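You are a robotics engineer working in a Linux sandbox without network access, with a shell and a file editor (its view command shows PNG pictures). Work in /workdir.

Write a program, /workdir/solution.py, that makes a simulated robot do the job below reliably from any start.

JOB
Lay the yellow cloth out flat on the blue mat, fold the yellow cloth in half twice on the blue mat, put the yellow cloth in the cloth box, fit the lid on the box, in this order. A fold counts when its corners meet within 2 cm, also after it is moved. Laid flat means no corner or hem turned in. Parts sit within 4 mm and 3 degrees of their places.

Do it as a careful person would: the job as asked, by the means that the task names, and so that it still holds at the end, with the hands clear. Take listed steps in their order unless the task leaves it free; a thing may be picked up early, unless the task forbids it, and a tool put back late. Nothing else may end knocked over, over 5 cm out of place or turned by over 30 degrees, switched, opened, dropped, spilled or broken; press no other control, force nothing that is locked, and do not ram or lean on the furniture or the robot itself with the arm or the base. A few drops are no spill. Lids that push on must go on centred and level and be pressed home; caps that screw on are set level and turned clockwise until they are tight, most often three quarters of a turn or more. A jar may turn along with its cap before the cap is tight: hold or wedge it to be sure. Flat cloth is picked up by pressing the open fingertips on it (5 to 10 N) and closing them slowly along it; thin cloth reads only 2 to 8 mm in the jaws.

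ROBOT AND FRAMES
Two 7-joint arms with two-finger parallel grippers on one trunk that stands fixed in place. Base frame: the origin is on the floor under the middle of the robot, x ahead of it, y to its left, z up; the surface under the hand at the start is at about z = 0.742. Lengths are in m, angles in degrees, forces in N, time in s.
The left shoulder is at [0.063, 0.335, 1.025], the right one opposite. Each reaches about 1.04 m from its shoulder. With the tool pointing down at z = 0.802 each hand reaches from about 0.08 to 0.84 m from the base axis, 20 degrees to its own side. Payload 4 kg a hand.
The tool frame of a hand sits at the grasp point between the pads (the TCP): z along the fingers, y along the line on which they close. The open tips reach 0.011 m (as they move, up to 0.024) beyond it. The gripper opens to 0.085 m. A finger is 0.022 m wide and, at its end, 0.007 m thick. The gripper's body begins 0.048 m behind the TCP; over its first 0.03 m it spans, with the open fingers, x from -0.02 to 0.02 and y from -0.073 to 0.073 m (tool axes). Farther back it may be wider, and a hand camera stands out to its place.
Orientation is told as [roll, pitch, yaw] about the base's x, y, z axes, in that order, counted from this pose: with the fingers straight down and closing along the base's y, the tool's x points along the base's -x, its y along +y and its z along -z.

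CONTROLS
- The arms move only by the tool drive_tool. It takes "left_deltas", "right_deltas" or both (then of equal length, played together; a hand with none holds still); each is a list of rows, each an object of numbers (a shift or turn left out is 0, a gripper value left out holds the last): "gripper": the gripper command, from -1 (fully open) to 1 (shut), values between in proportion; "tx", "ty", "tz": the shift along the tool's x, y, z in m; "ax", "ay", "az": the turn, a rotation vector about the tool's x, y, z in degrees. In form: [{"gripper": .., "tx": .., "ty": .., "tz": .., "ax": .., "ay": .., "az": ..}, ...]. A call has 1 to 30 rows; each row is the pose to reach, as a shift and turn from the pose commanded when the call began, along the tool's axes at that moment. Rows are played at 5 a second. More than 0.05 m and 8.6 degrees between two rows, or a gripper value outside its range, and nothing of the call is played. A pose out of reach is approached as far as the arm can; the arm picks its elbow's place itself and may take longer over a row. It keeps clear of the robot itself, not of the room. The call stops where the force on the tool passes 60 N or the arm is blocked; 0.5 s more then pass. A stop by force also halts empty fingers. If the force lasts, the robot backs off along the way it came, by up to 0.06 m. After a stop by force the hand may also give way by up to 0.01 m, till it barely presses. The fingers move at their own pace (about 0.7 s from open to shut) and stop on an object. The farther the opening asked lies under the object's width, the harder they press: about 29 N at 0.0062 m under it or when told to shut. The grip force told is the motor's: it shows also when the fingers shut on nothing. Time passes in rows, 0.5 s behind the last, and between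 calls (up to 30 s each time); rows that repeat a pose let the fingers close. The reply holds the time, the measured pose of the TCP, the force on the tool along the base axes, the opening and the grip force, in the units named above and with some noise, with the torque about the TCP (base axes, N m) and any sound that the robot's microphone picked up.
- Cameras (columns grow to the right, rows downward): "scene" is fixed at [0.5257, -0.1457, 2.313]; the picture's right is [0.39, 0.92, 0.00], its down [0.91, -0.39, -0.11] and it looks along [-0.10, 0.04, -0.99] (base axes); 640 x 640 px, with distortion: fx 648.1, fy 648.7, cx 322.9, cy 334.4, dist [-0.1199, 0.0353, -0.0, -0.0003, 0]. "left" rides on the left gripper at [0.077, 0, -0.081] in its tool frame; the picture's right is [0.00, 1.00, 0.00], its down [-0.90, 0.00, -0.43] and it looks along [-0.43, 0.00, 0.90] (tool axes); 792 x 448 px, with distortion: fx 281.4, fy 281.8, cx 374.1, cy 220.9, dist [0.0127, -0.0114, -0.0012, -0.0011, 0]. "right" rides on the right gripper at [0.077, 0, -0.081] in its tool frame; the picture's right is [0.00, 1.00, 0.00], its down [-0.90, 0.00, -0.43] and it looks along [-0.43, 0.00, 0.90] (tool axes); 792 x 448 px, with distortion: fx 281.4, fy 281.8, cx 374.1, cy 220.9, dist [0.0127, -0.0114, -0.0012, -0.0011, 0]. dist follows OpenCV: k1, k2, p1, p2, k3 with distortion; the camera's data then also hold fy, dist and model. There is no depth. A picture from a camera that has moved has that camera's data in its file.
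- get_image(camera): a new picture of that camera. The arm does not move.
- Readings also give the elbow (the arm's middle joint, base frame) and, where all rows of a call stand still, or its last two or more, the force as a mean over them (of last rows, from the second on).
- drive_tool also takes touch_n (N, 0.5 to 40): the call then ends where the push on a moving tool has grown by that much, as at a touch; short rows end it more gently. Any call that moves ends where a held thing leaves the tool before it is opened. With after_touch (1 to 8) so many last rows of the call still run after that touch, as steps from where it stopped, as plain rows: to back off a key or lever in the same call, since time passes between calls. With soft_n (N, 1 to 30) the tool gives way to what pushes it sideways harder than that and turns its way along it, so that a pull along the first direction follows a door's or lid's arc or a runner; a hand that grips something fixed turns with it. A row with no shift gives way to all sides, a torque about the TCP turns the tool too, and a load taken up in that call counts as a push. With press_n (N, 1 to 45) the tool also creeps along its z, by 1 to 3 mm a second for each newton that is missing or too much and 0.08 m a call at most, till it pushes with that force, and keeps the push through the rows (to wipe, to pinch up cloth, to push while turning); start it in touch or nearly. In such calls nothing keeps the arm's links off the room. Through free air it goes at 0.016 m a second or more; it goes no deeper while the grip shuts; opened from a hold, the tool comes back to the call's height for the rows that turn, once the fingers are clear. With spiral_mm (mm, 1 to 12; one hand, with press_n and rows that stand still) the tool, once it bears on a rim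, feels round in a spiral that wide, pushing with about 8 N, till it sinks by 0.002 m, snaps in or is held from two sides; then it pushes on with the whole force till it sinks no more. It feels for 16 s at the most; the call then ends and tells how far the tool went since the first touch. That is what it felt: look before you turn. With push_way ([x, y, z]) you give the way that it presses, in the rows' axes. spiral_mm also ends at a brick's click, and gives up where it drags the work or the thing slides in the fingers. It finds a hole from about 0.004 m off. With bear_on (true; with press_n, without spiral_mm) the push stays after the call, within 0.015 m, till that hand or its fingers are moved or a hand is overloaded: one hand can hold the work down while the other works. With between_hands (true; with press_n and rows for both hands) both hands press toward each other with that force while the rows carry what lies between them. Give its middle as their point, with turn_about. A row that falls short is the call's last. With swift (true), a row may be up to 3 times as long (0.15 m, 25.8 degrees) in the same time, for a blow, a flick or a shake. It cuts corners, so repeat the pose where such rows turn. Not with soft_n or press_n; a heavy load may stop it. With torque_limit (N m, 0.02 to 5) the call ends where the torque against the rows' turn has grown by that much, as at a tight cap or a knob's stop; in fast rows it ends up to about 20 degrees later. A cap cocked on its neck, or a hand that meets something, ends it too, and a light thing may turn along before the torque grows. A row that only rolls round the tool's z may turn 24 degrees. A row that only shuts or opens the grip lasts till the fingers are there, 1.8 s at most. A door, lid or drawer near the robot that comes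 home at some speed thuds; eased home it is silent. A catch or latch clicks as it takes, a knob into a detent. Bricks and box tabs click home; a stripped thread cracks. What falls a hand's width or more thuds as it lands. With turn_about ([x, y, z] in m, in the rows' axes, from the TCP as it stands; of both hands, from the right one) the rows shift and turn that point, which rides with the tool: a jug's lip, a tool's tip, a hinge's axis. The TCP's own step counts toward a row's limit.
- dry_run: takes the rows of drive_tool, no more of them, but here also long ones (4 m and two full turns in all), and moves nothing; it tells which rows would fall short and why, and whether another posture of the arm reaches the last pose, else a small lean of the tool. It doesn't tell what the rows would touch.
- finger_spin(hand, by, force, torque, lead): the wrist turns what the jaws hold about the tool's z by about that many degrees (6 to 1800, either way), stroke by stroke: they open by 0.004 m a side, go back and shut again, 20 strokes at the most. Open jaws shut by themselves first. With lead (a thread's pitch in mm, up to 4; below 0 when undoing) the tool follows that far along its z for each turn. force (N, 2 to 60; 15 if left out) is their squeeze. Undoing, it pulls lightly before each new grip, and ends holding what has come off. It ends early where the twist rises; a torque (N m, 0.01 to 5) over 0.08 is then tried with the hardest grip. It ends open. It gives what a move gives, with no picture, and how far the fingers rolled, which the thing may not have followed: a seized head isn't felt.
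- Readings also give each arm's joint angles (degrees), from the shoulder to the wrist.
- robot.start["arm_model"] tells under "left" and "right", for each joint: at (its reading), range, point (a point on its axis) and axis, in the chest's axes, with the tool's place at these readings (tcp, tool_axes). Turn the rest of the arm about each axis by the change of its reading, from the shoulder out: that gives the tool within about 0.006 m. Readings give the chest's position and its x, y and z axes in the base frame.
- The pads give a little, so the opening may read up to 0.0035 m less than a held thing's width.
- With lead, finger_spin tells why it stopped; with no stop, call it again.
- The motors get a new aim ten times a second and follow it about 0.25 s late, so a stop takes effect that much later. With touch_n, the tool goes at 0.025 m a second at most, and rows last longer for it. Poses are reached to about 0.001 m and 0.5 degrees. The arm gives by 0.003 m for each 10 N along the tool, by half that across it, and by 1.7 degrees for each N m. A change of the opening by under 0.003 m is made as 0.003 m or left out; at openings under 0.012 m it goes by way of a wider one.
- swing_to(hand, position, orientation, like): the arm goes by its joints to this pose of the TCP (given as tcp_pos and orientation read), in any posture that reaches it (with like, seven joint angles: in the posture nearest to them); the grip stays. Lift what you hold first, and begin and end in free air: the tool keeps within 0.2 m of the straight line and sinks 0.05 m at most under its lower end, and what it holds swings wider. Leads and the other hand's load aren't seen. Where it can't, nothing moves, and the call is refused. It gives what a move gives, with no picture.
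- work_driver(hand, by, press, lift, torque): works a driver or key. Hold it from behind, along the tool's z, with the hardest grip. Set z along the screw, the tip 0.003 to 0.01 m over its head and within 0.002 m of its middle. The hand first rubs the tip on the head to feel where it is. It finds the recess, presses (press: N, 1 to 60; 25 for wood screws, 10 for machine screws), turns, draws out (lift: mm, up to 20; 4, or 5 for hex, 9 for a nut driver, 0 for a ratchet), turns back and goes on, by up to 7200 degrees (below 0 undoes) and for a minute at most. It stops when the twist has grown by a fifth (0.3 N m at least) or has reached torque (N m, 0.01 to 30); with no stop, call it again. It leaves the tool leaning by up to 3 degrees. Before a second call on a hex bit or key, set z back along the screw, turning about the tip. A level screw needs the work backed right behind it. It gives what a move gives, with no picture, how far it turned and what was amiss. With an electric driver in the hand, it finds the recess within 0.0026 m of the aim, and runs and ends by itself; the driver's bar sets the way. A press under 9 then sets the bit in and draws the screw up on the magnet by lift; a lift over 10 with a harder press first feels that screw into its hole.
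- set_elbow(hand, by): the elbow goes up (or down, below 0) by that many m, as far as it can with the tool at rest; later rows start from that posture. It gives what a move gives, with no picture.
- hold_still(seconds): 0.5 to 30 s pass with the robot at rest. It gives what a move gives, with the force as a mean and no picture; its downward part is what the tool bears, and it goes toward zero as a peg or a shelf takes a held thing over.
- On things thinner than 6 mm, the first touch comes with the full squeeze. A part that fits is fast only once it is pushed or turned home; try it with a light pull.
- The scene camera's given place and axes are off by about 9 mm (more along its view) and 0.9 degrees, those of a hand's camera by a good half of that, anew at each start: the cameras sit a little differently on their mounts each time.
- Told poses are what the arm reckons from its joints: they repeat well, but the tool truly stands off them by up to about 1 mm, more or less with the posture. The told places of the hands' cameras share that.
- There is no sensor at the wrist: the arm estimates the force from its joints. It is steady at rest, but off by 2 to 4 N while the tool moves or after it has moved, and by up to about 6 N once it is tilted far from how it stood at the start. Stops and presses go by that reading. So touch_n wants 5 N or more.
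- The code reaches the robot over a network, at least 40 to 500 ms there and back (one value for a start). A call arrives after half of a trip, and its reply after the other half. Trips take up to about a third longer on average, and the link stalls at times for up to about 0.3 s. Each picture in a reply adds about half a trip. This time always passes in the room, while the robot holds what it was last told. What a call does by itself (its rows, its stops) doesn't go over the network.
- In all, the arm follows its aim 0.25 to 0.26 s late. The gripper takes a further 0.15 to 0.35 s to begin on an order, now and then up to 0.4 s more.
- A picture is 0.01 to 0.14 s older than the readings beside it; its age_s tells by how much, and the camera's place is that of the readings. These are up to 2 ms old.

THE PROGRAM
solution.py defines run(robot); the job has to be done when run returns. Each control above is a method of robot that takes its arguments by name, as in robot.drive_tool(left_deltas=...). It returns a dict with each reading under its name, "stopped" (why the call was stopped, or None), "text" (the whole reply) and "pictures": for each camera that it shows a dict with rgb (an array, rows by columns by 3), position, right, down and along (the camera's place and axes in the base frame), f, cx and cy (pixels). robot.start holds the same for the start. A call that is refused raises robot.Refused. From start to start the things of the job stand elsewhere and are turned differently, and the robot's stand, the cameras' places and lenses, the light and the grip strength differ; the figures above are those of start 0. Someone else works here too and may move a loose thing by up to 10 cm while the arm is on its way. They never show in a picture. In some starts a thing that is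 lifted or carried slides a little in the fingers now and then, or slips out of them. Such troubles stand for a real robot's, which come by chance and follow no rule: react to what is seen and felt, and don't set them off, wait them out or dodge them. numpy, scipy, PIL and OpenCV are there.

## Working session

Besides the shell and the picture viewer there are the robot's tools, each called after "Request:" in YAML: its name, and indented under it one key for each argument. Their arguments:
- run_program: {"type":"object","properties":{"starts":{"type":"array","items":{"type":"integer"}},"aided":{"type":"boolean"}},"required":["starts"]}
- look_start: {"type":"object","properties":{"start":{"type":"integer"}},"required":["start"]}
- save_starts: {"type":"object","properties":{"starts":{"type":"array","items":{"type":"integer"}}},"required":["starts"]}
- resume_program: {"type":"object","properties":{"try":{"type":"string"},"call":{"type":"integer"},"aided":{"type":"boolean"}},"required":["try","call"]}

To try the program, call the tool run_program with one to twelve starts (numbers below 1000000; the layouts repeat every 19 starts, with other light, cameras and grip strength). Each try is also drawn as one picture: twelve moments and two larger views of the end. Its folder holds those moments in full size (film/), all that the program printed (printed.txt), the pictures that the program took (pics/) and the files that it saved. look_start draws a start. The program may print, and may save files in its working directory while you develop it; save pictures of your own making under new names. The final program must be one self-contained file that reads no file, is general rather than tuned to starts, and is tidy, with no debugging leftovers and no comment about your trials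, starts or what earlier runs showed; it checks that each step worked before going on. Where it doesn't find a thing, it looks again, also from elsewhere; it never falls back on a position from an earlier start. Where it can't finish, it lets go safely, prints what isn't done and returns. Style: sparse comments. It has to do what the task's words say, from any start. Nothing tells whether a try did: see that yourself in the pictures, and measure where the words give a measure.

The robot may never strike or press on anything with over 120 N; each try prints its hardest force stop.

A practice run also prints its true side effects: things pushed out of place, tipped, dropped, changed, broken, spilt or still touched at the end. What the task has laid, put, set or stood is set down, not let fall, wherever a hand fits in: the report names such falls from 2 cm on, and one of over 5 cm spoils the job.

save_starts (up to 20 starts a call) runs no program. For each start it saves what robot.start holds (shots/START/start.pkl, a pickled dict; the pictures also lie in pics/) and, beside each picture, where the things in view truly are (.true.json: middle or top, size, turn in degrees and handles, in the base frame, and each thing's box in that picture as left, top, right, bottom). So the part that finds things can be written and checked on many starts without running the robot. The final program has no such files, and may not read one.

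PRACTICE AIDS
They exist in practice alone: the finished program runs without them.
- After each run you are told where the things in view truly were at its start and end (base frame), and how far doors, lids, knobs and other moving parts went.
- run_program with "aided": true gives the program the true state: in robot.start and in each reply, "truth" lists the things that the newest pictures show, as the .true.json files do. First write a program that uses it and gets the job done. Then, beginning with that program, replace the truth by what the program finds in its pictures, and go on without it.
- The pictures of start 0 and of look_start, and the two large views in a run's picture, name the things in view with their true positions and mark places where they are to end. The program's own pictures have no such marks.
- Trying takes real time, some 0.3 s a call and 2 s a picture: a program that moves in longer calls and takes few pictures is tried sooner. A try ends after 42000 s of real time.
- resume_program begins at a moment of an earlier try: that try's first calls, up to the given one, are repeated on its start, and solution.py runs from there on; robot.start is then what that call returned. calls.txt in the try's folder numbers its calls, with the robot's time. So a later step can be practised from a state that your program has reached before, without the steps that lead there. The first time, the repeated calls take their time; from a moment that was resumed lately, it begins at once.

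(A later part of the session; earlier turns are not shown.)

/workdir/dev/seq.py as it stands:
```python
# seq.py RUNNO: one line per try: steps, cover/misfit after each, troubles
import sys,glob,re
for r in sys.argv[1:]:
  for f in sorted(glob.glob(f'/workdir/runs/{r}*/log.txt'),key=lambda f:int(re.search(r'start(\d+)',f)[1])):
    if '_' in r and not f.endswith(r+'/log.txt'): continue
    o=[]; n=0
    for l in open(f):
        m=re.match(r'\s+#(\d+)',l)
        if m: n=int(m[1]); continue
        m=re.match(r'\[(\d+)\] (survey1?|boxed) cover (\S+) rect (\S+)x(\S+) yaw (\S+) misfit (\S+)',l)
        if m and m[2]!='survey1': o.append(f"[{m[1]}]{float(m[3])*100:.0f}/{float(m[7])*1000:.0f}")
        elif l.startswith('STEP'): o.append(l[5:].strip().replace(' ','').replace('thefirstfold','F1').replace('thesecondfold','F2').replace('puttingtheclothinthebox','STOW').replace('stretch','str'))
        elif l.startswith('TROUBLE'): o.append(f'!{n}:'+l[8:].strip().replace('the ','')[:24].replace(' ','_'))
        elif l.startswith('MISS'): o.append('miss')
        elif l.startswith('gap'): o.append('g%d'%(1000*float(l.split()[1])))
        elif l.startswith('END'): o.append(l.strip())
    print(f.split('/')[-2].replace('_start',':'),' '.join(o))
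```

```bash
cd /workdir; cat dev/sv.sh; cat dev/st.py; ls runs | tail -30; python3 dev/st.py 089; cat dev/x39.py dev/x44.py
```

```text
cd /workdir; date; sed -n '/ down /,$p' runs/$1_*/log.txt | grep -E "^--|GRIP|SHUT|OK|STAGG|Error|Trouble" | cut -c1-150; python3 - $1 <<'F'
import cv2,glob,numpy as np,sys
ims=[]
for f in sorted(glob.glob(f'/workdir/runs/{sys.argv[1]}_*/r*.jpg'))[1:]:
    i=cv2.imread(f)[40:400,160:600].copy(); cv2.putText(i,f.split('/')[-1],(5,20),0,0.7,(0,0,255),2); ims.append(i)
for f in glob.glob(f'/workdir/runs/{sys.argv[1]}_*/m*boxed.jpg'): ims.append(cv2.imread(f)[80:440,110:550])
while len(ims)%4: ims.append(ims[0]*0)
cv2.imwrite('/tmp/a.png',np.vstack([np.hstack(ims[i:i+4]) for i in range(0,len(ims),4)]))
F
# st.py RUN [starts]: corners through the stow, as Ua La Ub relative to Lb
import sys,glob,numpy as np,re
ds=[f'/workdir/runs/{sys.argv[1]}_start{s}' for s in sys.argv[2:]] or sorted(glob.glob(f'/workdir/runs/{sys.argv[1]}_*'))
P=lambda l:np.array([[int(x) for x in m.split()] for m in re.findall(r'\((-?\d+ -?\d+ -?\d+)\)',l)])
gap=lambda k:max(np.linalg.norm(a-b) for a in k for b in k)
for d in ds:
    for part in open(d+'/log.txt').read().split('STEP the second fold')[1:]:
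        part=re.split(r'STEP (packed|open|edge|hem)',part)[0]; S={}; seq=[]
        for m in re.finditer(r'^-- (\d+) (\w+) (.*)',part,re.M): S.setdefault(m[2],[]).append((m[1],P(m[3]))); seq.append((m[2],P(m[3]),m[1]))
        if 'gather' not in S: continue
        k0,k=S['drag'][0][1],S['pinch'][0][1]; o=np.argsort(k[:,1]); mv=S['drag'][-1][1][:,0]*1.01-k0[:,0]
        (La,Ua),(Lb,Ub)=sorted(o[:2],key=lambda i:mv[i]),sorted(o[2:],key=lambda i:mv[i])
        stack=lambda k:''.join('(%d %d)'%tuple((k[i]-k[Lb])[:2]) for i in (Ua,La,Ub))+'G%d'%gap(k)
        i=[n for n,_,_ in seq].index('down')
        print(d.split('start')[1]+':'+S['gather'][0][0],' '.join(re.findall(r'GRIP \d (.*)',part.split('STEP put')[1])),*['| '+n[:3]+' '+stack(k) for n,k,_ in seq[i+1:]])
082_start10
083_start19
083_start20
083_start21
083_start22
083_start23
083_start25
083_start27
083_start28
083_start32
083_start33
083_start35
083_start36
084_start28
085_start10
086_start10
087_start10
088_start10
089_start40
089_start41
089_start42
089_start43
089_start44
089_start45
089_start46
089_start47
089_start48
089_start49
089_start50
089_start51
40:226 r:2.4/36 | top (19 -4)(15 1)(6 -4)G19 | gat (18 -4)(15 1)(5 -8)G18 | dra (15 -10)(15 -4)(-7 -15)G24 | dra (10 -4)(11 -4)(-10 -20)G26 | rel (10 -4)(10 -4)(-10 -20)G25 | top (10 0)(10 0)(-2 -22)G25
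41:249 r:3.7/9 | top (20 -6)(-3 -5)(11 1)G23 | gat (20 -2)(-3 -1)(9 0)G23 | dra (17 -12)(-3 0)(8 -5)G23 | dra (18 -8)(-2 1)(6 -5)G21 | rel (18 -8)(-2 1)(6 -4)G21 | top (20 2)(-2 1)(8 0)G22
42:159 r:10.8/26 r:10.8/25 r:11.2/24 | top (4 2)(-5 6)(10 3)G15 | gat (4 2)(-5 6)(10 3)G15 | dra (4 0)(-3 7)(-1 -8)G16 | dra (0 -2)(-4 4)(-10 -15)G20 | rel (0 -3)(-4 3)(-10 -15)G19 | top (1 -3)(-5 2)(-5 -17)G19 | top (1 -3)(-5 2)(-5 -17)G19
44:210 r:2.7/26 | top (3 -1)(1 1)(-11 2)G14 | gat (6 6)(3 7)(-8 8)G14 | dra (8 0)(6 2)(-3 9)G14 | dra (10 0)(7 0)(1 6)G11 | rel (11 2)(8 2)(1 7)G12 | top (8 7)(6 6)(-3 7)G12
45:179 r:2.4/35 | top (27 -22)(10 -1)(6 1)G34 | gat (28 -20)(11 0)(5 -4)G34 | dra (19 -24)(8 0)(2 -6)G30 | dra (8 -3)(5 1)(-4 -7)G14 | rel (8 -3)(5 1)(-3 -7)G13 | top (8 -1)(4 2)(-2 -6)G13
47:257 r:10.0/23 r:10.4/24 r:10.0/26 | top (17 -4)(12 2)(12 -4)G17 | gat (17 -4)(13 2)(12 -8)G17 | dra (11 -10)(10 -4)(-4 -19)G20 | dra (7 -7)(7 -2)(-6 -22)G23 | rel (7 -9)(6 -4)(-6 -23)G23 | top (9 -5)(7 -1)(4 -23)G23 | top (9 -5)(7 -1)(4 -23)G23
48:169 r:3.2/10 | top (18 -7)(8 2)(8 -7)G19 | gat (16 -6)(8 3)(9 -9)G17 | dra (15 -7)(7 1)(6 -10)G16 | dra (11 -3)(6 0)(6 -9)G12 | rel (10 -4)(6 0)(5 -7)G10 | top (11 -3)(6 0)(7 -7)G11
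49:169 r:3.5/5 r:2.7/34 | top (8 -7)(3 -3)(5 1)G10 | gat (7 -2)(2 1)(2 1)G7 | dra (7 -5)(3 0)(2 0)G8 | dra (3 -3)(2 0)(-1 2)G6 | rel (3 -2)(2 0)(1 2)G4 | top (4 -2)(2 1)(0 2)G6
50:169 r:10.8/25 r:10.8/26 r:10.8/25 | top (18 -3)(8 -1)(10 2)G18 | gat (18 -3)(8 -1)(8 1)G18 | dra (14 -11)(6 -4)(-15 -9)G29 | dra (9 -8)(2 -3)(-21 -15)G30 | rel (8 -9)(2 -4)(-20 -15)G28 | top (11 -3)(4 -1)(-10 -22)G28
50:424 r:2.8/26 | top (10 -6)(2 -2)(1 -3)G12 | gat (9 -5)(2 -2)(-1 -6)G11 | dra (6 -8)(2 -3)(-4 -5)G10 | dra (3 -5)(0 -4)(-33 -54)G63 | rel (3 -5)(1 -3)(-31 -54)G62 | top (5 -2)(2 -3)(1 -63)G63 | top (5 -2)(2 -3)(1 -63)G63

def run(robot):
    job = self = dbg_resume(robot); arms = job.arms; _LIMIT[0] = _N[0] + 120
    try:
        for h in HANDS: arms.at[h][3] = wrap(arms.at[h][3], 360)
        self.fold_again(self.survey().rectangle())
        shape = self.survey(); slab = shape.rectangle(); dbg("OK", shape.folded(2), self.layers_meet(slab))
        self.stow(slab)
        dbg("OK", self.cloth_in_box())
    except Exception:
        dbg(_tb.format_exc()); print(_tb.format_exc()[-60:])

def run(robot):
    job = self = dbg_resume(robot); arms = job.arms; _LIMIT[0] = _N[0] + 120
    try:
        for h in HANDS: arms.at[h][3] = wrap(arms.at[h][3], 360)
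        self.fold_again(self.survey().rectangle())
        slab = self.survey().rectangle(); self.park("left")
        body = heading(slab.yaw + 90); edge = slab.centre - body * slab.size[1] / 2
        self.travel({"right": spot(edge + 0.03 * body, 0.09, slab.yaw - 180, 0.046, (0, 0))})
        seen = Shape([self.look("right")]).hem_near(edge)
        self.move(0.03, right=spot(seen.xy + 0.013 * body, 0.05, tilt=-3 * body))
        self.touch(["right"]); snap(self, "touch")
        self.held["right"] = 0
        for w, press in ((0.036, 0.003), (0.026, 0), (0.015, 0)):
            self.slide_fingers({"right": w}, press, body); snap(self, "w%d" % (w * 1000))
        self.move(right=[spot(z=arms.at["right"][2] + RELIEF), spot()]); snap(self, "relief")
        with suppress(Slipped):
            self.move(right=spot(grip=0))
        snap(self, "shut")
        self.move(0.01, right=[spot(z=0.015), spot()]); snap(self, "lift"); dbg("GRIP", arms.width("right"))
        self.move(0.01, right=[spot(z=0.035), spot()]); snap(self, "lift2")
    except Exception:
        dbg(_tb.format_exc()); print(_tb.format_exc()[-60:])
```

```bash
cd /workdir; for v in dev/src_v*; do echo == $v; grep -h -A3 "def stow" $v/*.py | cut -c1-200; done; nproc; free -g | head -2; python3 -c "import mujoco" 2>&1 | tail -1
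```

```text
== dev/src_v1
== dev/src_v2
    def stow(self, slab):
        """Gather all layers at the second crease and lay the cloth in the box."""
        body = heading(slab.yaw + 90)
        edge, hold = slab.centre - body * slab.size[1] / 2, Hold(slab.yaw - 180, 0, -90)
== dev/src_v3
    def stow(self, slab):
        """Gather all layers at the second crease and lay the cloth in the box."""
        body = heading(slab.yaw + 90)
        edge = slab.centre - body * slab.size[1] / 2
== dev/src_v4
    def stow(self, slab):
        """Gather all layers at the second crease and lay the cloth in the box."""
        body = heading(slab.yaw + 90)
        edge = slab.centre - body * slab.size[1] / 2
== dev/src_v5
    def stow(self, slab):
        """Stand the second crease up between the fingers and draw the cloth over the rim, so that its layers never hang apart."""
        body = heading(slab.yaw + 90)
        edge = slab.centre - body * slab.size[1] / 2
== dev/src_v6
    def stow(self, slab):
        """Stand the second crease up between the fingers and draw the cloth over the rim, so that its layers never hang apart."""
        body = heading(slab.yaw + 90)
        edge = slab.centre - body * slab.size[1] / 2
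== dev/src_v7
    def stow(self, slab):
        """Stand the second crease up between the fingers and draw the cloth over the rim, so that its layers never hang apart."""
        body = heading(slab.yaw + 90)
        edge = slab.centre - body * slab.size[1] / 2
2
               total        used        free      shared  buff/cache   available
Mem:               3           0           3           0           0           3
```

```bash
cd /workdir; for r in 085 086 087 088; do echo $r; ls runs/${r}_*/r*.jpg | wc -l; done; python3 - <<'F'
import cv2,glob,numpy as np
ims=[]
for f in sorted(glob.glob('/workdir/runs/089_*/r*gather*.jpg')):
    i=cv2.imread(f)[150:420,220:540].copy(); i=cv2.resize(i,None,fx=1.4,fy=1.4,interpolation=cv2.INTER_CUBIC); cv2.putText(i,f.split('start')[-1][:7],(5,20),0,0.7,(0,0,255),2); ims.append(i)
while len(ims)%4: ims.append(ims[0]*0)
cv2.imwrite('/tmp/a.png',np.vstack([np.hstack(ims[i:i+4]) for i in range(0,len(ims),4)]))
F
```

```text
085
2
086
9
087
1
088
7
```

View /tmp/a.png

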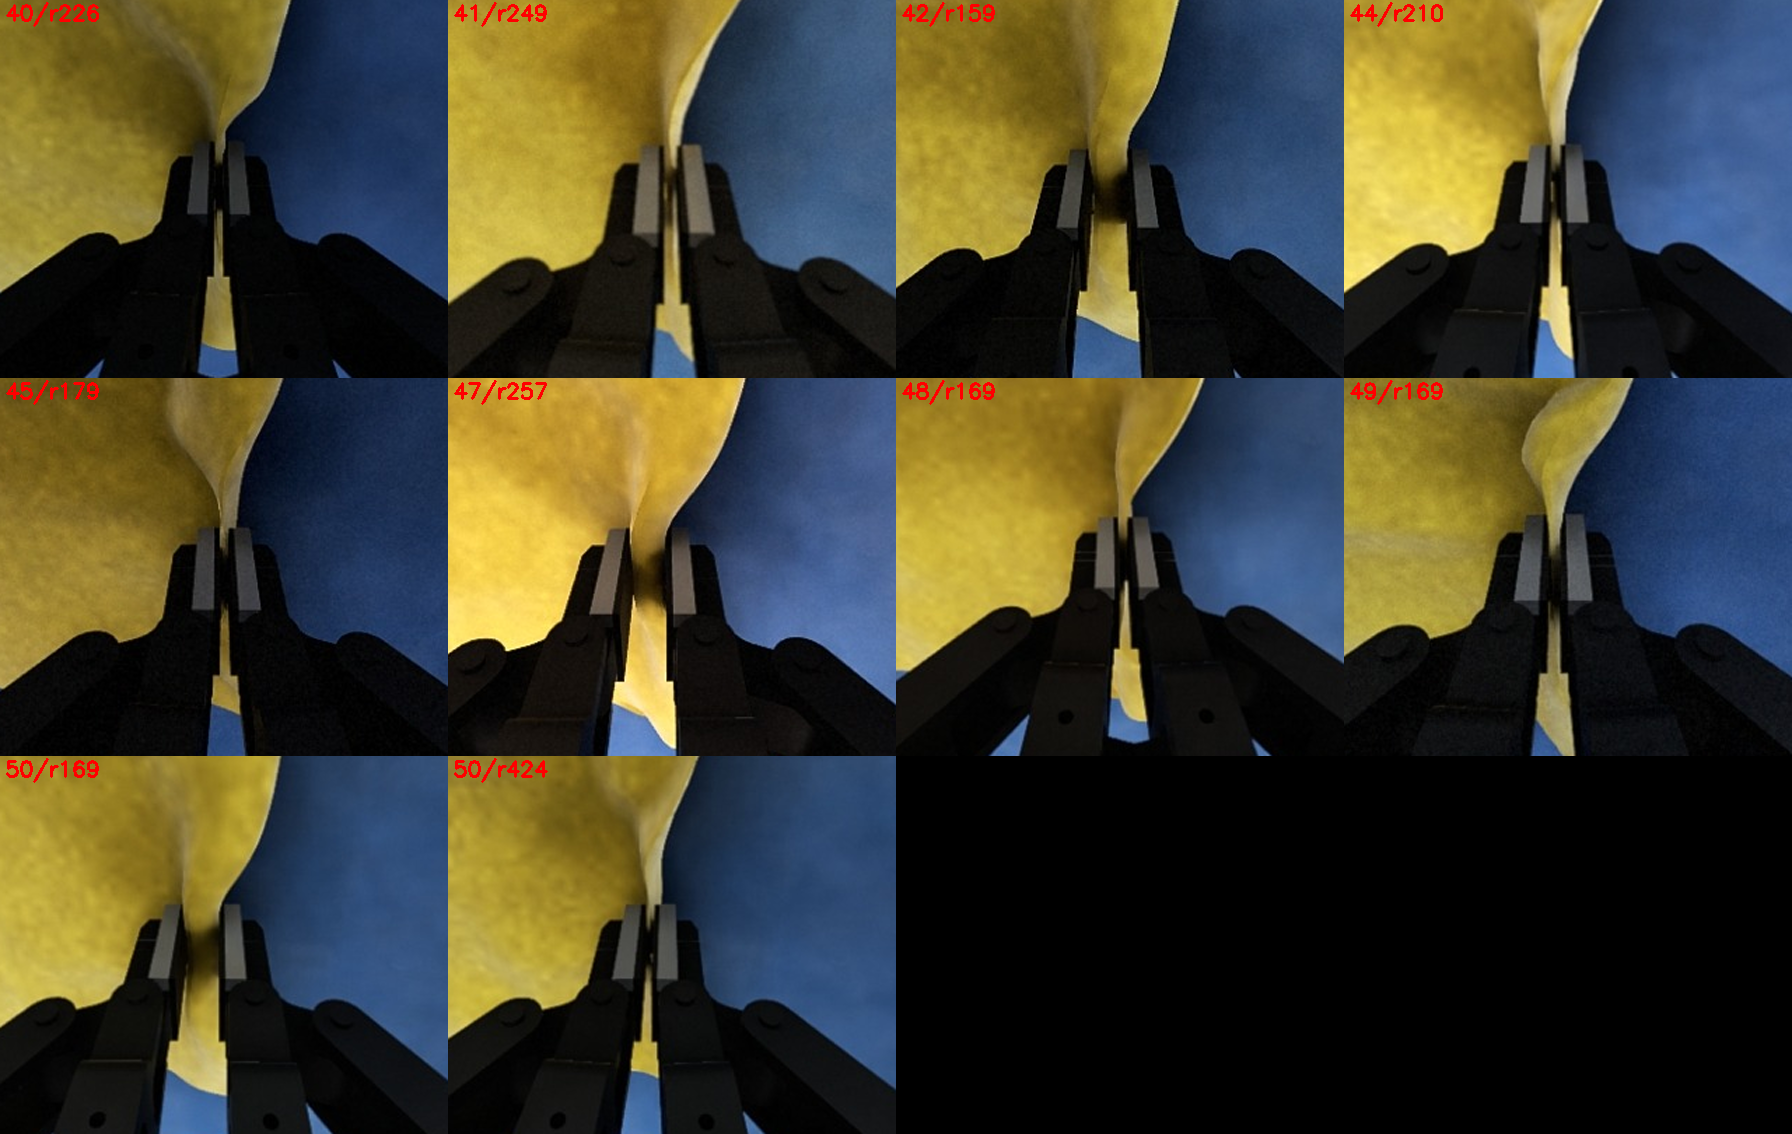

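```bash
cd /workdir; for r in 083 085 086 082 081 080 079 078 077; do python3 dev/st.py $r 2>/dev/null | cut -c1-260; done; bash dev/sv.sh 086; for v in 4 5; do sed -n '/def stow/,/def cloth_in_box/p' dev/src_v$v/f_fold.py | grep -v DBG; done
```

```text
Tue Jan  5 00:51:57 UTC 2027
-- 156 down (-107 99 3) (-101 92 2) (-97 87 1) (-94 99 5) top 30 gaps [13, 15]
-- 168 touch (-107 94 3) (-100 87 2) (-96 82 1) (-93 93 5) top 20 gaps [6, 9, 9, 12, 13, 15]
-- 170 w36 (-106 92 3) (-100 87 2) (-96 82 1) (-94 90 5) top 19 gaps [6, 7, 8, 9, 12, 14]
-- 172 w26 (-106 92 3) (-100 87 2) (-96 82 1) (-95 91 5) top 20 gaps [6, 7, 8, 9, 11, 14]
-- 174 w15 (-106 92 3) (-100 87 2) (-96 81 1) (-95 90 5) top 22 gaps [6, 7, 8, 9, 11, 15]
-- 176 relief (-106 93 3) (-100 87 2) (-96 81 1) (-96 90 5) top 21 gaps [5, 7, 8, 10, 10, 15]
-- 178 shut (-106 93 4) (-100 87 2) (-96 82 1) (-100 82 5) top 31 gaps [5, 5, 6, 8, 12, 15]
-- 180 lift (-106 95 3) (-100 88 2) (-96 83 1) (-102 81 5) top 46 gaps [6, 7, 7, 9, 14, 15]
GRIP 0.0032
-- 182 lift2 (-106 92 4) (-100 87 2) (-96 82 1) (-104 75 4) top 64 gaps [6, 8, 10, 12, 14, 17]
    def stow(self, slab):
        """Gather all layers at the second crease and lay the cloth in the box."""
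        body = heading(slab.yaw + 90)
        edge = slab.centre - body * slab.size[1] / 2
        self.park("left")
        self.measure_box()
        self.travel({"right": spot(edge + 0.03 * body, 0.09, slab.yaw - 180, 0.065, (0, 0))})
        seen = Shape([self.look("right")]).hem_near(edge)
        if norm(seen.xy - edge) > 0.008:
            raise Trouble("the cloth is no longer where it was seen")
        self.move(0.03, right=spot(seen.xy + 0.0275 * body, 0.05, tilt=-1.5 * body))
        self.pinch_here(["right"], 0.004, body, thickest=0.02)
        if self.arms.width("right") < FOUR_LAYERS:
            self.release(0.07, body)
            raise Trouble("the fingers did not gather all layers")
        box, body = self.box, heading(self.box.yaw + 90)
        self.move(0.02, right=[spot(z=0.18), spot(box.centre + 0.105 * body, yaw=box.yaw - 180, tilt=-1.5 * body)])
        self.check_holds()
        self.move(0.015, right=[spot(box.centre + way * body, z) for way, z in ((0.105, 0.13), (0.075, 0.11), (0.01, 0.055), (-0.03, 0.02))])
        self.check_holds()
        self.release(0.07, body)
        self.move(0.02, right=[spot(box.centre - 0.053 * body, grip=0), spot(z=0.035)])
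        self.move(0.008, right=[spot(box.centre - 0.06 * body, 0.012), spot(z=0.03)])

    def cloth_in_box(self):
    def stow(self, slab):
        """Stand the second crease up between the fingers and draw the cloth over the rim, so that its layers never hang apart."""
        body = heading(slab.yaw + 90)
        edge = slab.centre - body * slab.size[1] / 2
        self.park("left")
        self.measure_box()
        self.travel({"right": spot(edge + 0.03 * body, 0.09, slab.yaw - 180, 0.04, (0, 0))})
        seen = Shape([self.look("right")]).hem_near(edge)
        if norm(seen.xy - edge) > 0.008:
            raise Trouble("the cloth is no longer where it was seen")
        self.move(0.03, right=spot(seen.xy + 0.01 * body, 0.05, tilt=-3 * body))
        if self.pinch_here(["right"], 0.003, body, thickest=0.02):
            raise Trouble("the cloth could not be pinched")
        box, body = self.box, heading(self.box.yaw + 90)
        for path in (((0.19, 0.035),), ((0.15, 0.085), (0.06, 0.085), (-0.02, 0.06), (-0.065, 0.02))):
            self.move(0.015, right=[spot(z=0.035)] + [spot(box.centre + way * body, z, box.yaw - 180, None, (0, 0)) for way, z in path])
            self.check_holds()
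        self.release(0.03, body)
        self.move(0.015, right=[spot(box.centre - 0.045 * body, grip=0), spot(z=0.018), spot(box.centre - 0.09 * body)])

    def cloth_in_box(self):
```

View /tmp/a.png

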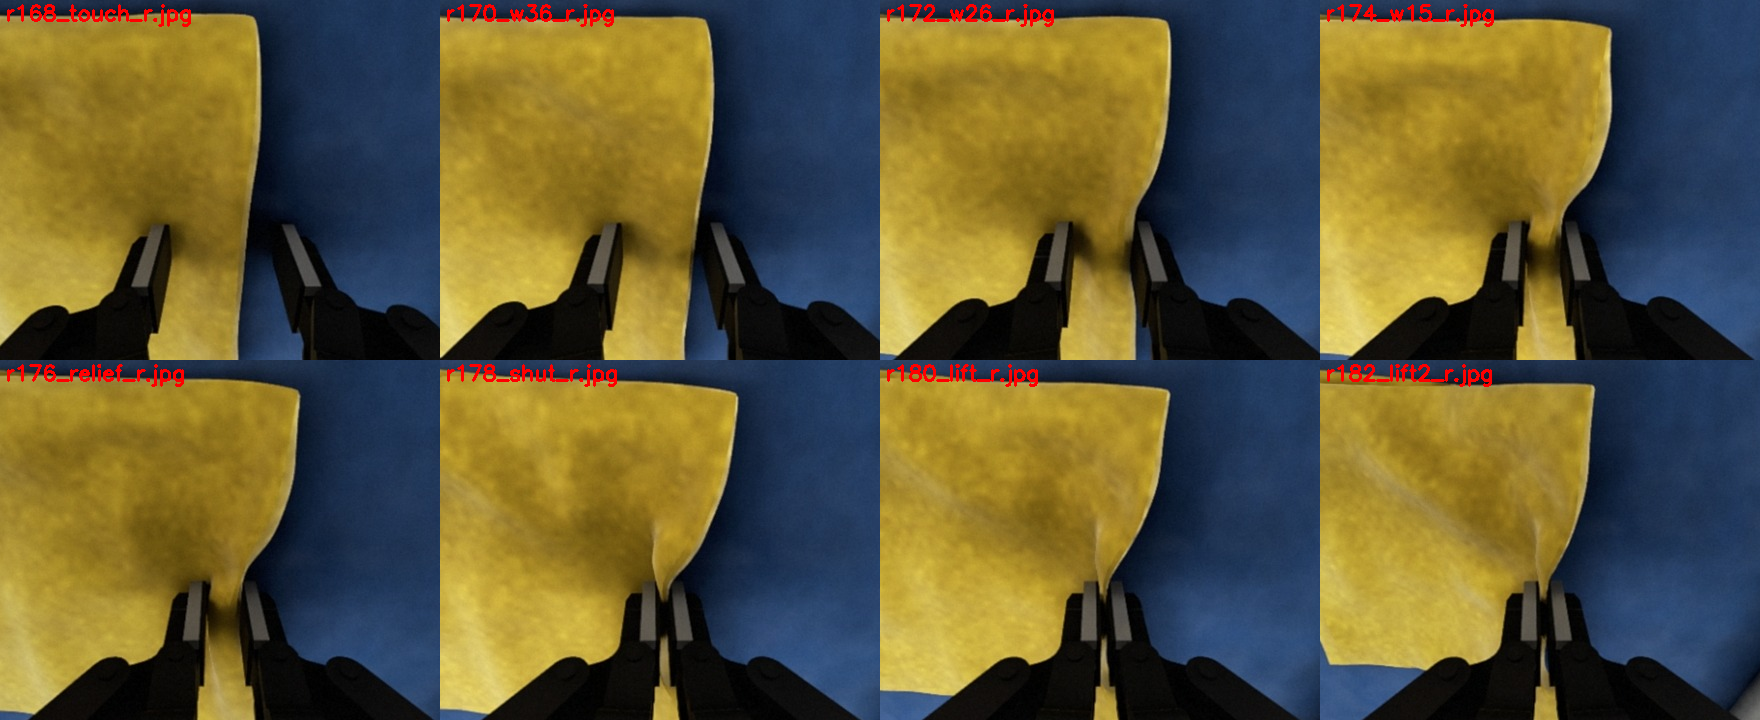

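```bash
cd /workdir; python3 dev/seq.py 089 | cut -c1-420; python3 dev/f2t.py 089 | cut -c1-250; cat dev/x27.py; grep -E "^--" runs/062_*/log.txt | cut -c1-120
```

```text
089:40 [38]25/43 open miss !47:cloth_is_no_longer_where [56]24/42 open g265 [92]31/131 open g283 [129]69/33 edge33 g303 [154]64/17 draw [163]99/7 F1 [180]51/6 F2 [213]25/13 STOW [235]25/9 [241]24/9 [252]32/82 open g289 [286]74/30 hem33 g286 [307]68/11 draw [316]98/9 F1 [333]50/10 F2 !348:a_corner_is_tucked_under [352]48/16 edge35 g318 [373]63/17 edge36 g315 [394]52/21 edge36 g311 [415]59/22 open g287 [450]54/81 edge2
089:41 !40:(suppressed)_lid_is_no_l [47]22/74 open g277 [81]25/77 open g355 [115]38/144 edge28 g245 [138]50/75 edge30 g287 [161]55/28 edge29 g298 [184]72/10 draw [193]101/7 F1 [210]51/9 F2 [236]26/12 STOW [258]26/8 END 5
089:42 [38]26/84 open g216 [71]65/45 edge23 g240 [92]69/21 draw [101]100/5 F1 [118]51/4 F2 [144]26/11 STOW [168]26/11 [174]24/11 [188]31/66 hem25 g178 [209]28/95 open g292 [244]39/56 edge33 g295 [265]64/10 draw [274]100/11 F1 [292]50/7 F2 miss miss [328]25/13 open g347 [366]61/120 edge31 g264 [388]62/19 hem29 g249 [409]64/17 edge30 g258 [431]65/13 draw [440]91/9 edge31
089:43 [38]31/63 open g295 [74]62/73 edge31 g258 [98]56/26 open g313 [135]34/60 open g263 [170]23/35 open g226 [204]43/51 edge33 g413 [226]42/118 hem23 g171 [247]62/37 hem29 g272 [269]77/30 edge34 g314 [290]70/9 draw [299]101/6 F1 [316]51/7 F2 !331:a_corner_is_tucked_under [335]50/17 edge35 g316 [358]64/20 edge34 g288 [379]71/13 draw [388]101/7 F1 [406]50/12 F2 [432]26/12 open
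089:44 [38]27/51 open g321 [73]48/142 edge31 g271 [95]33/116 open g338 [132]63/17 draw [141]100/12 brush [151]100/7 F1 [169]50/9 F2 [197]26/10 STOW [219]26/9 END 5
089:45 [38]27/68 open g242 [75]71/62 edge35 g300 [96]68/13 draw [105]100/14 brush [115]100/6 F1 [132]51/6 F2 [166]26/12 STOW [188]26/10 END 5
089:46 [38]25/46 open miss g364 [81]49/76 edge32 g294 [102]65/16 draw [111]100/6 F1 [128]51/8 F2 [176]27/23 open [195]19/19 open [216]16/51 open [239]19/42 open g290 [275]26/18 hem23 g161 [295]29/86 open g296 [332]37/29 open g191 [367]57/46 hem27 g188 [387]65/72 edge29 g260 [408]68/15 draw [417]99/9 brush [427]100/9 F1 [445]51/10 F2
089:47 [38]23/89 open g236 [72]58/41 edge29 g259 [95]69/13 draw [104]99/6 F1 [121]51/6 F2 !136:a_corner_is_tucked_under [140]50/8 edge36 g307 [162]65/11 edge34 g305 [183]71/9 draw [192]101/6 F1 [209]51/11 F2 [242]26/17 STOW [266]26/8 [272]24/11 [286]26/47 open g229 [318]30/101 open g213 [351]40/103 open g302 [387]48/126 edge30 g277 [411]58/13 edge32 g274 [432]58/11 edge30 g261
089:48 [38]29/64 open g283 [74]55/86 edge29 g256 [96]65/25 draw [105]100/7 F1 [122]50/7 F2 [156]26/8 STOW [178]25/11 !192:(suppressed)_stopped_in_ END 5
089:49 [38]24/64 open g309 [72]74/75 edge34 g306 [96]70/10 draw [105]100/6 F1 [122]51/5 F2 [155]25/6 STOW [178]25/7 !192:(suppressed)_stopped_in_ !206:(suppressed)_stopped_in_ END 5
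089:50 [38]27/64 open g201 [71]60/39 edge26 g257 [94]63/25 draw [103]99/8 F1 [120]50/9 F2 [154]26/13 STOW [178]27/19 [184]25/17 [195]30/61 open g316 [229]34/102 edge30 g266 [251]27/129 hem29 g330 [272]49/111 edge25 g167 [294]56/36 open g264 [330]72/23 edge32 g305 [351]71/13 draw [360]100/4 F1 [377]50/6 F2 [411]26/7 STOW [433]26/8 [439]26/11
089:51 [38]22/67 open g368 [73]43/113 edge25 g242 [95]51/32 edge24 g169 [115]63/98 edge33 g280 [136]58/83 open g299 [173]32/112 hem25 miss miss miss !196:cloth_could_not_be_pinch [202]29/116 hem23 g277 [224]55/38 edge27 g199 [243]60/30 open g359 [280]41/113 hem22 g147 [300]31/79 open miss g274 [343]63/41 draw [352]95/33 str [361]90/20 str [370]96/29 edge35 g306 [391]71/9 draw [400]100/6 F1 [417]50/9 F2 [450]26/11
40:206 y  1  -6 in 16 -17 l:1.6 r:1.6 hang xz ( 13  -1)(  8  -3)(  7   3) down ( 18  -6)( 16   1)(  7  -4) G19 G19 G25
41:229 y  8   3 in 18 -14 l:1.5 r:1.5 hang xz ( 17   5)( -7   0)( 13  -1) down ( 20  -7)( -3  -5)( 11   2) G23 G23 G22
42:137 y -3  -1 in 16 -17 l:2.0 r:1.6 hang xz ( 11  -2)( -3  -4)( 11  -1) down ( 13  -1)(  4   3)( 10   3) G14 G15 G19 G19
42:321 y -6 -12 in 32 -34 r:0.0 r:0.0 r:2.0 hang xz ( -6   5)(  2   3)( -1  26) down (  1  -6)( 21  -4)(  4 -21) G24 G22
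43:425 y 11   8 in 20 -12 l:1.9 r:1.6 hang xz (  1  20)( -8   3)( 17  -3) down ( 10 -36)(  1  -2)( 19   7) G44 G43
44:190 y  4   0 in 19 -15 r:1.9 l:1.9 r:1.5 hang xz (  5   1)( -6  -2)(-11  -5) down (  3  -1)(  1   1)(-11   3) G14 G14 G12
45:158 y  5   0 in 17 -16 l:1.7 r:1.7 hang xz ( 16   5)(  1  -1)(  9   2) down ( 29 -21)( 11  -1)(  7   1) G35 G34 G13
46:169 y  2  -1 in 18 -21 r:1.6 l:2.4 r:1.2 hang xz ( 37 -35)( 25 -38)(  5  -2) down ( 31  22)( 28  33)(  2   5) G43
47:235 y -6 -13 in 12 -22 l:2.0 r:1.5 hang xz ( 17   0)(  9  -1)( 14   9) down ( 18  -5)( 12   1)( 12  -5) G18 G17 G23 G23
48:148 y  0  -4 in 17 -15 l:1.6 r:1.6 hang xz ( 17   2)(  3  -2)( 12  14) down ( 17  -8)(  9   1)(  9  -8) G18 G19 G11
49:148 y  1   3 in 18 -13 l:1.5 r:1.5 hang xz (  7   2)( -7   1)(  4   1) down (  8  -7)(  2  -3)(  4   1) G10 G10 G6
50:147 y  2   1 in 15 -16 l:2.0 r:1.6 hang xz (  9   3)(  0   1)(  9  -1) down ( 17  -4)(  7  -2)(  8   3) G17 G18 G28
50:404 y  1  -2 in 17 -15 l:2.0 r:2.0 hang xz (  9   3)( -5   2)( -1   4) down (  9  -6)(  2  -2)(  0  -2) G11 G12 G63 G63
51:443 y  5  -3 in 18 -16 l:1.4 r:2.2 hang xz ( 10   6)( -3   1)( 10   3) down ( 15  -6)(  4  -4)(  7  -2) G16

def run(robot):
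    job = self = dbg_resume(robot); arms = job.arms; _LIMIT[0] = _N[0] + 90
    try:
        arms.at["right"][3] = wrap(arms.at["right"][3], 360)
        S = {h: a.copy() for h, a in arms.at.items()}
        out = unit(S["left"][:2] - S["right"][:2]); way = -across(out); mid = (S["left"][:2] + S["right"][:2]) / 2
        def T(n):
            _A[0] = bearing(arms.tip("left") - arms.tip("right"))
            k = (job.frame.from_base(np.array(_T["yellow cloth"]["own_corners"] + [_T["yellow cloth"]["centre"]])) - at_height(arms.tip("right")[:2], 0)) @ turn_z(_A[0])
            dbg("--", _N[0], n, " ".join("(%d %d %d)" % tuple(np.round(p * 1000)) for p in k), "w %.1f" % (1000 * arms.width("right")), "G%d" % (1000 * norm(k[:4, None] - k[:4]).max()), "clear %.3f" % arms.clearance(arms.at)); dbg_state(job)
        def at(ahead, z, turn=0, lean=0, grip=None):
            R = turn_z(turn)[:2, :2]
            return {h: spot(mid + ahead * way + R @ (S[h][:2] - mid), z, S[h][3] + turn, grip, R @ (S[h][4:6] + (h == "right") * lean * way)) for h in HANDS}
        self.move_pair([at(0, z) for z in (0.14, 0.15, 0.16, 0.17, 0.185, 0.185, 0.185)], 0.015); T("up")
        P = ((-0.16, 0.172), (-0.12, 0.155), (-0.03, 0.09), (0.02, 0.04), (0.06, 0.016), (0.1, 0.012))
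        for name, turns, leans in (("turn15", (0, 0, -3, -7, -11, -15), (0,) * 6),
                                   ("turn25", (0, 0, -3, -10, -17, -25), (0,) * 6),
                                   ("lean", (0,) * 6, (0, 0, 0, 15, 35, 40)),
                                   ("turn15lean", (0, 0, -3, -7, -11, -15), (0, 0, 0, 15, 35, 40))):
            path = [at(*p, t, l) for p, t, l in zip(P, turns, leans)]
            if name != "turn15": self.move_pair([at(0.04, 0.05)], 0.02)
            self.move_pair([at(-0.16, 0.19)] * 6, 0.02); T(name + " hang")
            self.move_pair(path[:4], 0.015); T(" half")
            self.move_pair(path[4:], 0.015); T(" down")
        self.held = {}
        for e in (at(0.112, 0.017, -15, 32, 0.03), at(0.127, 0.012, -15, 0, 0.06), at(0.15, 0.012, -15), at(0.15, 0.07, -15)):
            self.move_pair([e], 0.01); T("end")
        shape = self.survey()
        self.stow(shape.folded(2)); dbg(self.cloth_in_box())
        slab = Shape([self.look("right")], 0.007).rectangle(); c = slab.corners()[1]
        for yaw, z in ((-45, 0.075), (-45, 0.13)):
            self.travel({"right": spot(c + 0.035 * heading(yaw), z, yaw, OPEN, (0, 0))}); snap(self, "top")
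    except Exception:
        dbg(_tb.format_exc()); print(_tb.format_exc()[-60:])
-- 139 up (23 -13 26) (13 -9 21) (10 5 24) (21 0 26) (95 -2 110) w 1.6 G22 clear 0.031
-- 140 turn15 hang (23 -17 32) (14 -15 27) (11 -1 29) (21 -6 32) (95 -5 116) w 1.6 G20 clear -0.002
-- 141  half (6 113 1) (10 137 1) (0 145 3) (9 147 2) (92 59 11) w 1.6 G34 clear 0.020
-- 142  down (5 141 1) (9 159 1) (4 159 3) (16 161 2) (93 73 4) w 1.6 G22 clear 0.015
-- 144 turn25 hang (23 -5 31) (16 1 26) (12 9 30) (19 6 32) (96 -2 116) w 1.6 G17 clear -0.002
-- 145  half (3 113 1) (7 133 1) (-2 138 2) (6 142 2) (91 57 11) w 1.6 G28 clear 0.014
-- 146  down (-1 138 1) (3 156 1) (6 158 3) (16 160 3) (92 73 4) w 1.6 G27 clear -0.007
-- 148 lean hang (25 -5 31) (18 2 27) (11 11 30) (19 7 32) (97 -1 116) w 1.6 G21 clear -0.002
-- 149  half (28 130 0) (24 147 1) (7 149 2) (15 152 2) (97 60 12) w 1.6 G28 clear 0.035
-- 150  down (23 154 1) (20 163 1) (5 158 3) (14 160 3) (97 73 4) w 1.6 G18 clear 0.049
-- 152 turn15lean hang (25 -6 31) (18 5 27) (10 13 30) (17 10 32) (97 -2 116) w 1.6 G23 clear -0.002
-- 153  half (12 123 1) (12 139 1) (-1 141 2) (7 143 2) (93 59 12) w 1.6 G22 clear 0.035
-- 154  down (10 147 1) (12 163 1) (5 159 3) (14 159 3) (94 73 4) w 1.6 G15 clear 0.049
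-- 155 end (7 159 1) (8 171 1) (0 168 3) (9 169 4) (90 84 4) w 29.6 G12 clear 0.044
-- 156 end (4 173 1) (5 186 1) (-3 182 3) (6 183 4) (87 98 3) w 60.0 G12 clear 0.018
-- 157 end (-3 195 1) (-2 208 1) (-10 204 3) (-1 205 4) (81 120 4) w 60.0 G12 clear 0.021
-- 158 end (-2 196 1) (-1 208 1) (-9 205 3) (0 206 4) (81 121 4) w 60.0 G12 clear 0.021
-- 172 gather (-74 115 1) (-74 126 2) (-81 120 3) (-72 121 4) top 33 gaps [5, 7, 8, 9, 9, 11]
-- 173 drawn (-95 30 1) (-89 41 2) (-98 38 3) (-95 25 4) top 51 gaps [13, 17]
-- 174 drawn (-186 -208 5) (-183 -198 6) (-189 -201 8) (-190 -218 7) top 36 gaps [17, 21]
-- 183 boxed (-123 -252 5) (-123 -242 6) (-126 -247 8) (-129 -280 8) top 34 gaps [5, 6, 10, 29, 33, 39]
-- 186 top (-123 -252 5) (-123 -242 6) (-126 -247 8) (-129 -280 8) top 34 gaps [5, 6, 10, 29, 33, 39]
-- 188 top (-123 -252 5) (-123 -242 6) (-126 -247 8) (-129 -280 8) top 34 gaps [5, 6, 10, 29, 33, 39]
```

```bash
cd /workdir; grep -nE "#1(4[4-9]|5[0-9]|6[0-9]) |STAGG|GRIP|SHUT|^-- 1[3-7]" runs/089_start42/log.txt | sed -n '8,60p' | cut -c1-190; grep -E "STRIP|STROKES" runs/089_*/log.txt | sed 's/runs.089_start//; s/.log.txt//' | cut -c1-70
```

```text
157:GRIP 0 l:2.0/25 r:2.0/26
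206:SHUT l:2.0/26 r:1.6/26
209:GRIP 0 l:2.0/25 r:1.6/26
210:-- 137 pinch (-99 225 5) (-105 -101 2) (-117 -97 1) (-103 224 5) top 35 gaps [3, 12]
213:-- 138 up (-102 80 26) (-102 51 25) (-115 55 23) (-113 79 26) top 203 gaps [29, 30]
216:-- 139 hang (-99 241 31) (-99 209 30) (-113 214 28) (-110 240 32) top 209 gaps [31, 33]
219:-- 140 down (-99 105 6) (-96 101 1) (-105 105 3) (-109 102 7) top 31 gaps [10, 14]
226:    #145 t=333.1 l [-0.1, 0.4306, 0.3003] err 0.0008 yaw 14 F [-2.4, -1.2, 1.4] w 0.0844 0.1 q [-31, 22, -43, 81, 15, 82, 157] 
227:    #146 t=335.7 r [-0.1011, 0.0518, 0.0745] err 0.0010 yaw -31 F [1.0, -2.0, -0.2] w 0.0852 0.1 q [10, 48, -45, 89, 38, 59, 81] 
228:-- 147 top (-90 100 7) (-96 99 1) (-105 103 3) (-100 97 8) top 22 gaps [10, 16]
229:STAGGER [6.0, 12.0]
231:    #148 t=339.5 r [-0.0453, -0.3453, 0.2705] err 0.0008 yaw -20 F [-0.7, -1.4, -0.1] w 0.0852 0.1 q [-49, 34, -63, 80, 30, 84, 144] 
234:    #150 t=345.1 r [-0.0046, -0.0564, 0.0895] err 0.0009 yaw -166 F [1.6, -1.7, 0.7] w 0.0404 0.0 q [10, 43, -17, 82, 14, 57, -19] 
235:    #152 t=346.9 r [-0.0006, -0.0754, 0.0497] err 0.0012 yaw -166 F [0.1, -2.1, -0.6] w 0.0404 0.1 q [6, 46, -18, 86, 13, 50, -16] 
236:    #153 t=348.1 r [-0.0005, -0.0759, 0.0132] err 0.0010 yaw -166 F [0.2, -0.1, 0.7] w 0.0404 0.0 q [6, 49, -17, 87, 14, 46, -16] 
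237:    #154 t=350.2 r [0.0002, -0.0759, -0.0011] err 0.0169 yaw -166 F [0.3, -0.3, 0.6] w 0.0408 0.0 q [7, 50, -16, 87, 14, 44, -16] stopped in row 6 (right hand): the force on the tool cha
238:    #155 t=352.9 r [-0.0028, -0.0596, 0.001] err 0.0034 yaw -166 F [0.4, -2.9, 6.1] w 0.0112 25.2 q [8, 50, -16, 87, 13, 44, -17] 
239:SHUT r:11.2/25
240:    #156 t=354.4 r [-0.0042, -0.0595, 0.0146] err 0.0004 yaw -166 F [-0.5, -0.4, -4.1] w 0.0108 25.8 q [8, 49, -17, 87, 13, 46, -17] 
241:GRIP 0 r:10.8/26
242:    #157 t=357.2 r [-0.004, -0.0595, 0.0147] err 0.0003 yaw -166 F [-0.0, -1.9, -1.6] w 0.0108 25.2 q [8, 49, -16, 87, 13, 46, -17] 
243:GRIP 1 r:10.8/25
244:    #158 t=359.9 r [-0.0044, -0.0594, 0.0149] err 0.0006 yaw -166 F [-0.6, -1.7, -2.5] w 0.0112 23.5 q [8, 49, -16, 87, 13, 46, -17] 
245:GRIP 2 r:11.2/24
246:-- 159 gather (-90 100 7) (-96 99 1) (-105 103 3) (-100 97 8) top 31 gaps [7, 9, 9, 10, 10, 16]
247:    #160 t=363.1 r [-0.0462, -0.1552, 0.0347] err 0.0008 yaw -180 F [0.1, 1.1, -0.2] w 0.0112 23.7 q [3, 40, -11, 101, 11, 41, -23] 
248:-- 160 drawn (-119 29 9) (-114 37 1) (-121 44 3) (-118 37 9) top 50 gaps [12, 16]
249:    #161 t=368.6 r [-0.045, -0.4197, 0.0184] err 0.0019 yaw -180 F [0.4, 1.3, -0.5] w 0.0112 23.7 q [-29, 43, -12, 98, 12, 40, 9] 
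250:-- 161 drawn (-211 -223 12) (-201 -210 5) (-205 -204 8) (-201 -208 14) top 34 gaps [18, 20]
251:    #162 t=369.6 r [-0.0451, -0.4197, 0.0129] err 0.0015 yaw -180 F [1.3, -0.4, -0.3] w 0.0112 23.8 q [-29, 43, -12, 98, 12, 40, 8] 
252:    #163 t=371.2 r [-0.0449, -0.4192, 0.0059] err 0.0239 yaw -180 F [-0.4, -1.3, -0.1] w 0.0112 23.1 q [-29, 44, -11, 99, 12, 39, 8] stopped in row 4 (right hand): the force on the tool 
253:    #164 t=373.6 r [-0.0445, -0.4204, 0.0047] err 0.0018 yaw -180 F [1.2, -2.4, 2.2] w 0.0296 0.1 q [-29, 44, -11, 99, 12, 38, 8] 
254:    #165 t=375.1 r [-0.0456, -0.4197, 0.06] err 0.0009 yaw -180 F [1.0, -2.2, -0.9] w 0.0296 0.0 q [-30, 38, -13, 97, 11, 46, 10] 
255:-- 165 released (-210 -217 13) (-200 -205 5) (-204 -199 8) (-200 -202 14) top 24 gaps [18, 19]
256:    #166 t=380.7 r [-0.0468, -0.3451, 0.2693] err 0.0013 yaw -19 F [-0.2, -1.4, -0.9] w 0.0832 0.1 q [-48, 32, -59, 80, 28, 82, 147] 
261:    #169 t=383.2 l [-0.0998, 0.4304, 0.3003] err 0.0006 yaw 14 F [-1.5, -0.7, 0.5] w 0.0844 0.1 q [-31, 22, -43, 81, 15, 82, 157] 
263:-- 171 top (-137 -269 13) (-131 -255 5) (-137 -250 8) (-132 -252 14) top 24 gaps [18, 19]
264:STAGGER [20.0, 3.0]
271:-- 177 top (-137 -269 13) (-131 -255 5) (-137 -250 8) (-132 -252 14) top 24 gaps [18, 19]
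272:STAGGER [19.0, 6.0]
299:SHUT l:3.2/8 r:5.2/4
302:GRIP 0 l:2.4/6 r:2.4/25
304:GRIP 1 l:2.4/6
306:GRIP 2 l:2.0/26
333:SHUT l:5.2/4
335:GRIP 0 l:2.4/26
350:SHUT r:2.0/26
352:GRIP 0 r:2.0/26
389:SHUT l:7.6/23 r:4.0/4
392:GRIP 0 l:2.4/9 r:2.0/26
441:SHUT l:2.4/5 r:2.0/26
444:GRIP 0 l:2.4/4 r:2.0/26
446:GRIP 1 l:2.0/26
40:STRIP [4, 2, 5] [0.0, 0.0, 0.0] ..............................
40:STROKES {'l': 11.7, 'r': 11.7}
40:STRIP [6, 6, 6] [5.3, 5.0, 6.0] 7865555566555.5566666666775677
40:STROKES {'l': 3.8, 'r': 4.6}
40:STRIP [0, 0, 0] [7.5, 7.5, 8.0] 9a9877778877778888898888897788
40:STRIP [6, 3, 6] [0.0, 0.0, 0.0] ..............................
40:STROKES {'l': 11.7, 'r': 11.7}
40:STRIP [13, 8, 12] [2.5, 2.5, 4.0] .3.33443.3..444333234444566432
40:STROKES {'l': 5.9, 'r': 7.4}
40:STRIP [2, -2, 2] [9.3, 8.3, 8.0] abaa9a998889ba9977788898898766
41:STRIP [7, 3, 4] [0.0, 0.0, 0.0] ...................2..22......
41:STROKES {'l': 11.7, 'r': 11.7}
41:STRIP [4, 0, 1] [12.8, 12.3, 13.5] dfededcccddcccccddedddeeeeeeed
42:STRIP [5, 2, 4] [0.0, 0.0, 0.0] ..............................
42:STROKES {'l': 11.7, 'r': 11.7}
42:STRIP [2, 4, 9] [11.0, 8.5, 8.3] cdcbaabcbbba998889989998889975
42:STRIP [4, 3, 4] [0.0, 0.0, 3.3] ........................354444
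42:STROKES {'l': 7.6, 'r': 11.7}
42:STRIP [6, 0, 1] [9.3, 10.0, 14.5] 7889aaaaa999abaaabdcbabdffffff
43:STRIP [4, 2, 6] [0.0, 0.0, 0.0] ..............................
43:STROKES {'l': 11.7, 'r': 11.7}
43:STRIP [11, 6, 8] [3.0, 6.5, 6.0] 333333345444567777788887665566
43:STROKES {'l': 0.0, 'r': 4.2}
43:STRIP [3, -1, 1] [9.0, 8.5, 5.8] ba99999aa998899999888776655456
43:STRIP [9, 2, 2] [0.0, 0.0, 1.3] .........................33554
43:STROKES {'l': 8.6, 'r': 11.7}
43:STRIP [7, 1, 1] [8.3, 7.5, 11.0] aaba98888888888788899abbbbbcbb
44:STRIP [5, 0, 2] [0.0, 3.5, 5.3] ........2223333445445655556677
44:STROKES {'l': 3.6, 'r': 11.7}
44:STRIP [4, -1, 1] [9.5, 10.3, 7.5] baaa9aaaaaaaabbbbba9aa988.8887
45:STRIP [6, 1, 4] [0.0, 0.0, 0.0] ..............................
45:STROKES {'l': 11.7, 'r': 11.7}
45:STRIP [11, 8, 11] [3.5, 3.5, 4.5] 464463333334344454555555545555
45:STROKES {'l': 5.2, 'r': 6.2}
45:STRIP [1, 0, 3] [8.0, 8.0, 9.0] 9b99a7777888888899a9999a999999
46:STRIP [6, 1, 5] [0.0, 0.0, 0.0] ..............................
46:STROKES {'l': 11.7, 'r': 11.7}
46:STRIP [11, 10, 15] [3.8, 1.8, 0.0] 6654444443322..22..2.22.......
46:STROKES {'l': 9.3, 'r': 5.6}
46:STRIP [0, 3, 11] [8.0, 5.0, 2.8] bb988888867775...654554333222.
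46:STROKES {'l': 6.8, 'r': 3.6}
46:STRIP [-2, 0, 8] [10.8, 8.5, 6.5] edccbbbbba9a989989988887776677
46:STROKES {'l': 5.0, 'r': 0.0}
46:STRIP [-3, 0, 8] [11.5, 10.0, 9.0] ddcbbcccbbbbaaabaaaa9aaa99999a
46:STRIP [5, 3, 4] [0.0, 0.0, 0.0] ..............................
47:STRIP [4, 3, 4] [0.0, 0.0, 0.0] ..............................
47:STROKES {'l': 11.7, 'r': 11.7}
47:STRIP [10, 7, 6] [3.3, 6.5, 9.8] 333334445686666679a98989abdcaa
47:STROKES {'l': 0.0, 'r': 7.2}
47:STRIP [4, 0, -1] [9.0, 9.8, 9.5] 9a98999aaccaaaaa9bcaaa99aabaaa
47:STRIP [4, 2, 6] [0.0, 0.0, 0.0] ..............................
47:STROKES {'l': 11.7, 'r': 11.7}
47:STRIP [2, 3, 7] [10.5, 7.8, 5.3] abcccbbaa99888889766666754.565
47:STROKES {'l': 6.0, 'r': 0.0}
47:STRIP [-1, 1, 5] [10.5, 8.8, 9.0] aabcccbba9989999b988899aa999ba
48:STRIP [8, 3, 3] [0.0, 0.0, 0.0] ..............................
48:STROKES {'l': 11.7, 'r': 11.7}
48:STRIP [5, 4, 5] [10.5, 8.0, 6.3] dbbbbbaaaa99999776787666667788
48:STROKES {'l': 5.0, 'r': 0.0}
48:STRIP [1, -1, 0] [12.0, 10.0, 10.5] ecdcdccbbbbbbbba999aaaaaabcccd
49:STRIP [5, 2, 2] [0.0, 0.0, 0.0] ..............................
49:STROKES {'l': 11.7, 'r': 11.7}
49:STRIP [5, 4, 6] [6.8, 5.5, 4.5] 888786776666666665555565555.43
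49:STROKES {'l': 4.8, 'r': 3.6}
49:STRIP [1, 0, 2] [9.0, 8.3, 8.5] aaa999999899889998888999999888
50:STRIP [7, 1, 6] [0.0, 0.0, 0.0] ..............................
50:STROKES {'l': 11.7, 'r': 11.7}
50:STRIP [7, 3, 8] [6.8, 6.5, 5.5] 8b9766667876777777766656666666
50:STROKES {'l': 3.6, 'r': 3.6}
50:STRIP [4, -1, 4] [7.8, 8.5, 7.3] 8c9878889a98999999988878777788
50:STRIP [4, 2, 5] [0.0, 0.0, 0.0] ..............................
50:STROKES {'l': 11.7, 'r': 11.7}
50:STRIP [6, 6, 10] [6.3, 6.0, 6.5] 6777a8656687665566889a98864333
50:STROKES {'l': 3.6, 'r': 3.6}
50:STRIP [0, 0, 4] [8.0, 8.5, 8.3] 888aca87899998788999bcaa986556
51:STRIP [7, 3, 5] [0.0, 0.0, 0.0] ..............................
51:STROKES {'l': 11.7, 'r': 11.7}
51:STRIP [7, 7, 11] [8.8, 6.0, 6.0] adaaa8887766667766666666676565
51:STROKES {'l': 4.6, 'r': 3.6}
51:STRIP [1, 1, 5] [9.8, 8.0, 8.5] bdaaaaa99988899998888899998989
```

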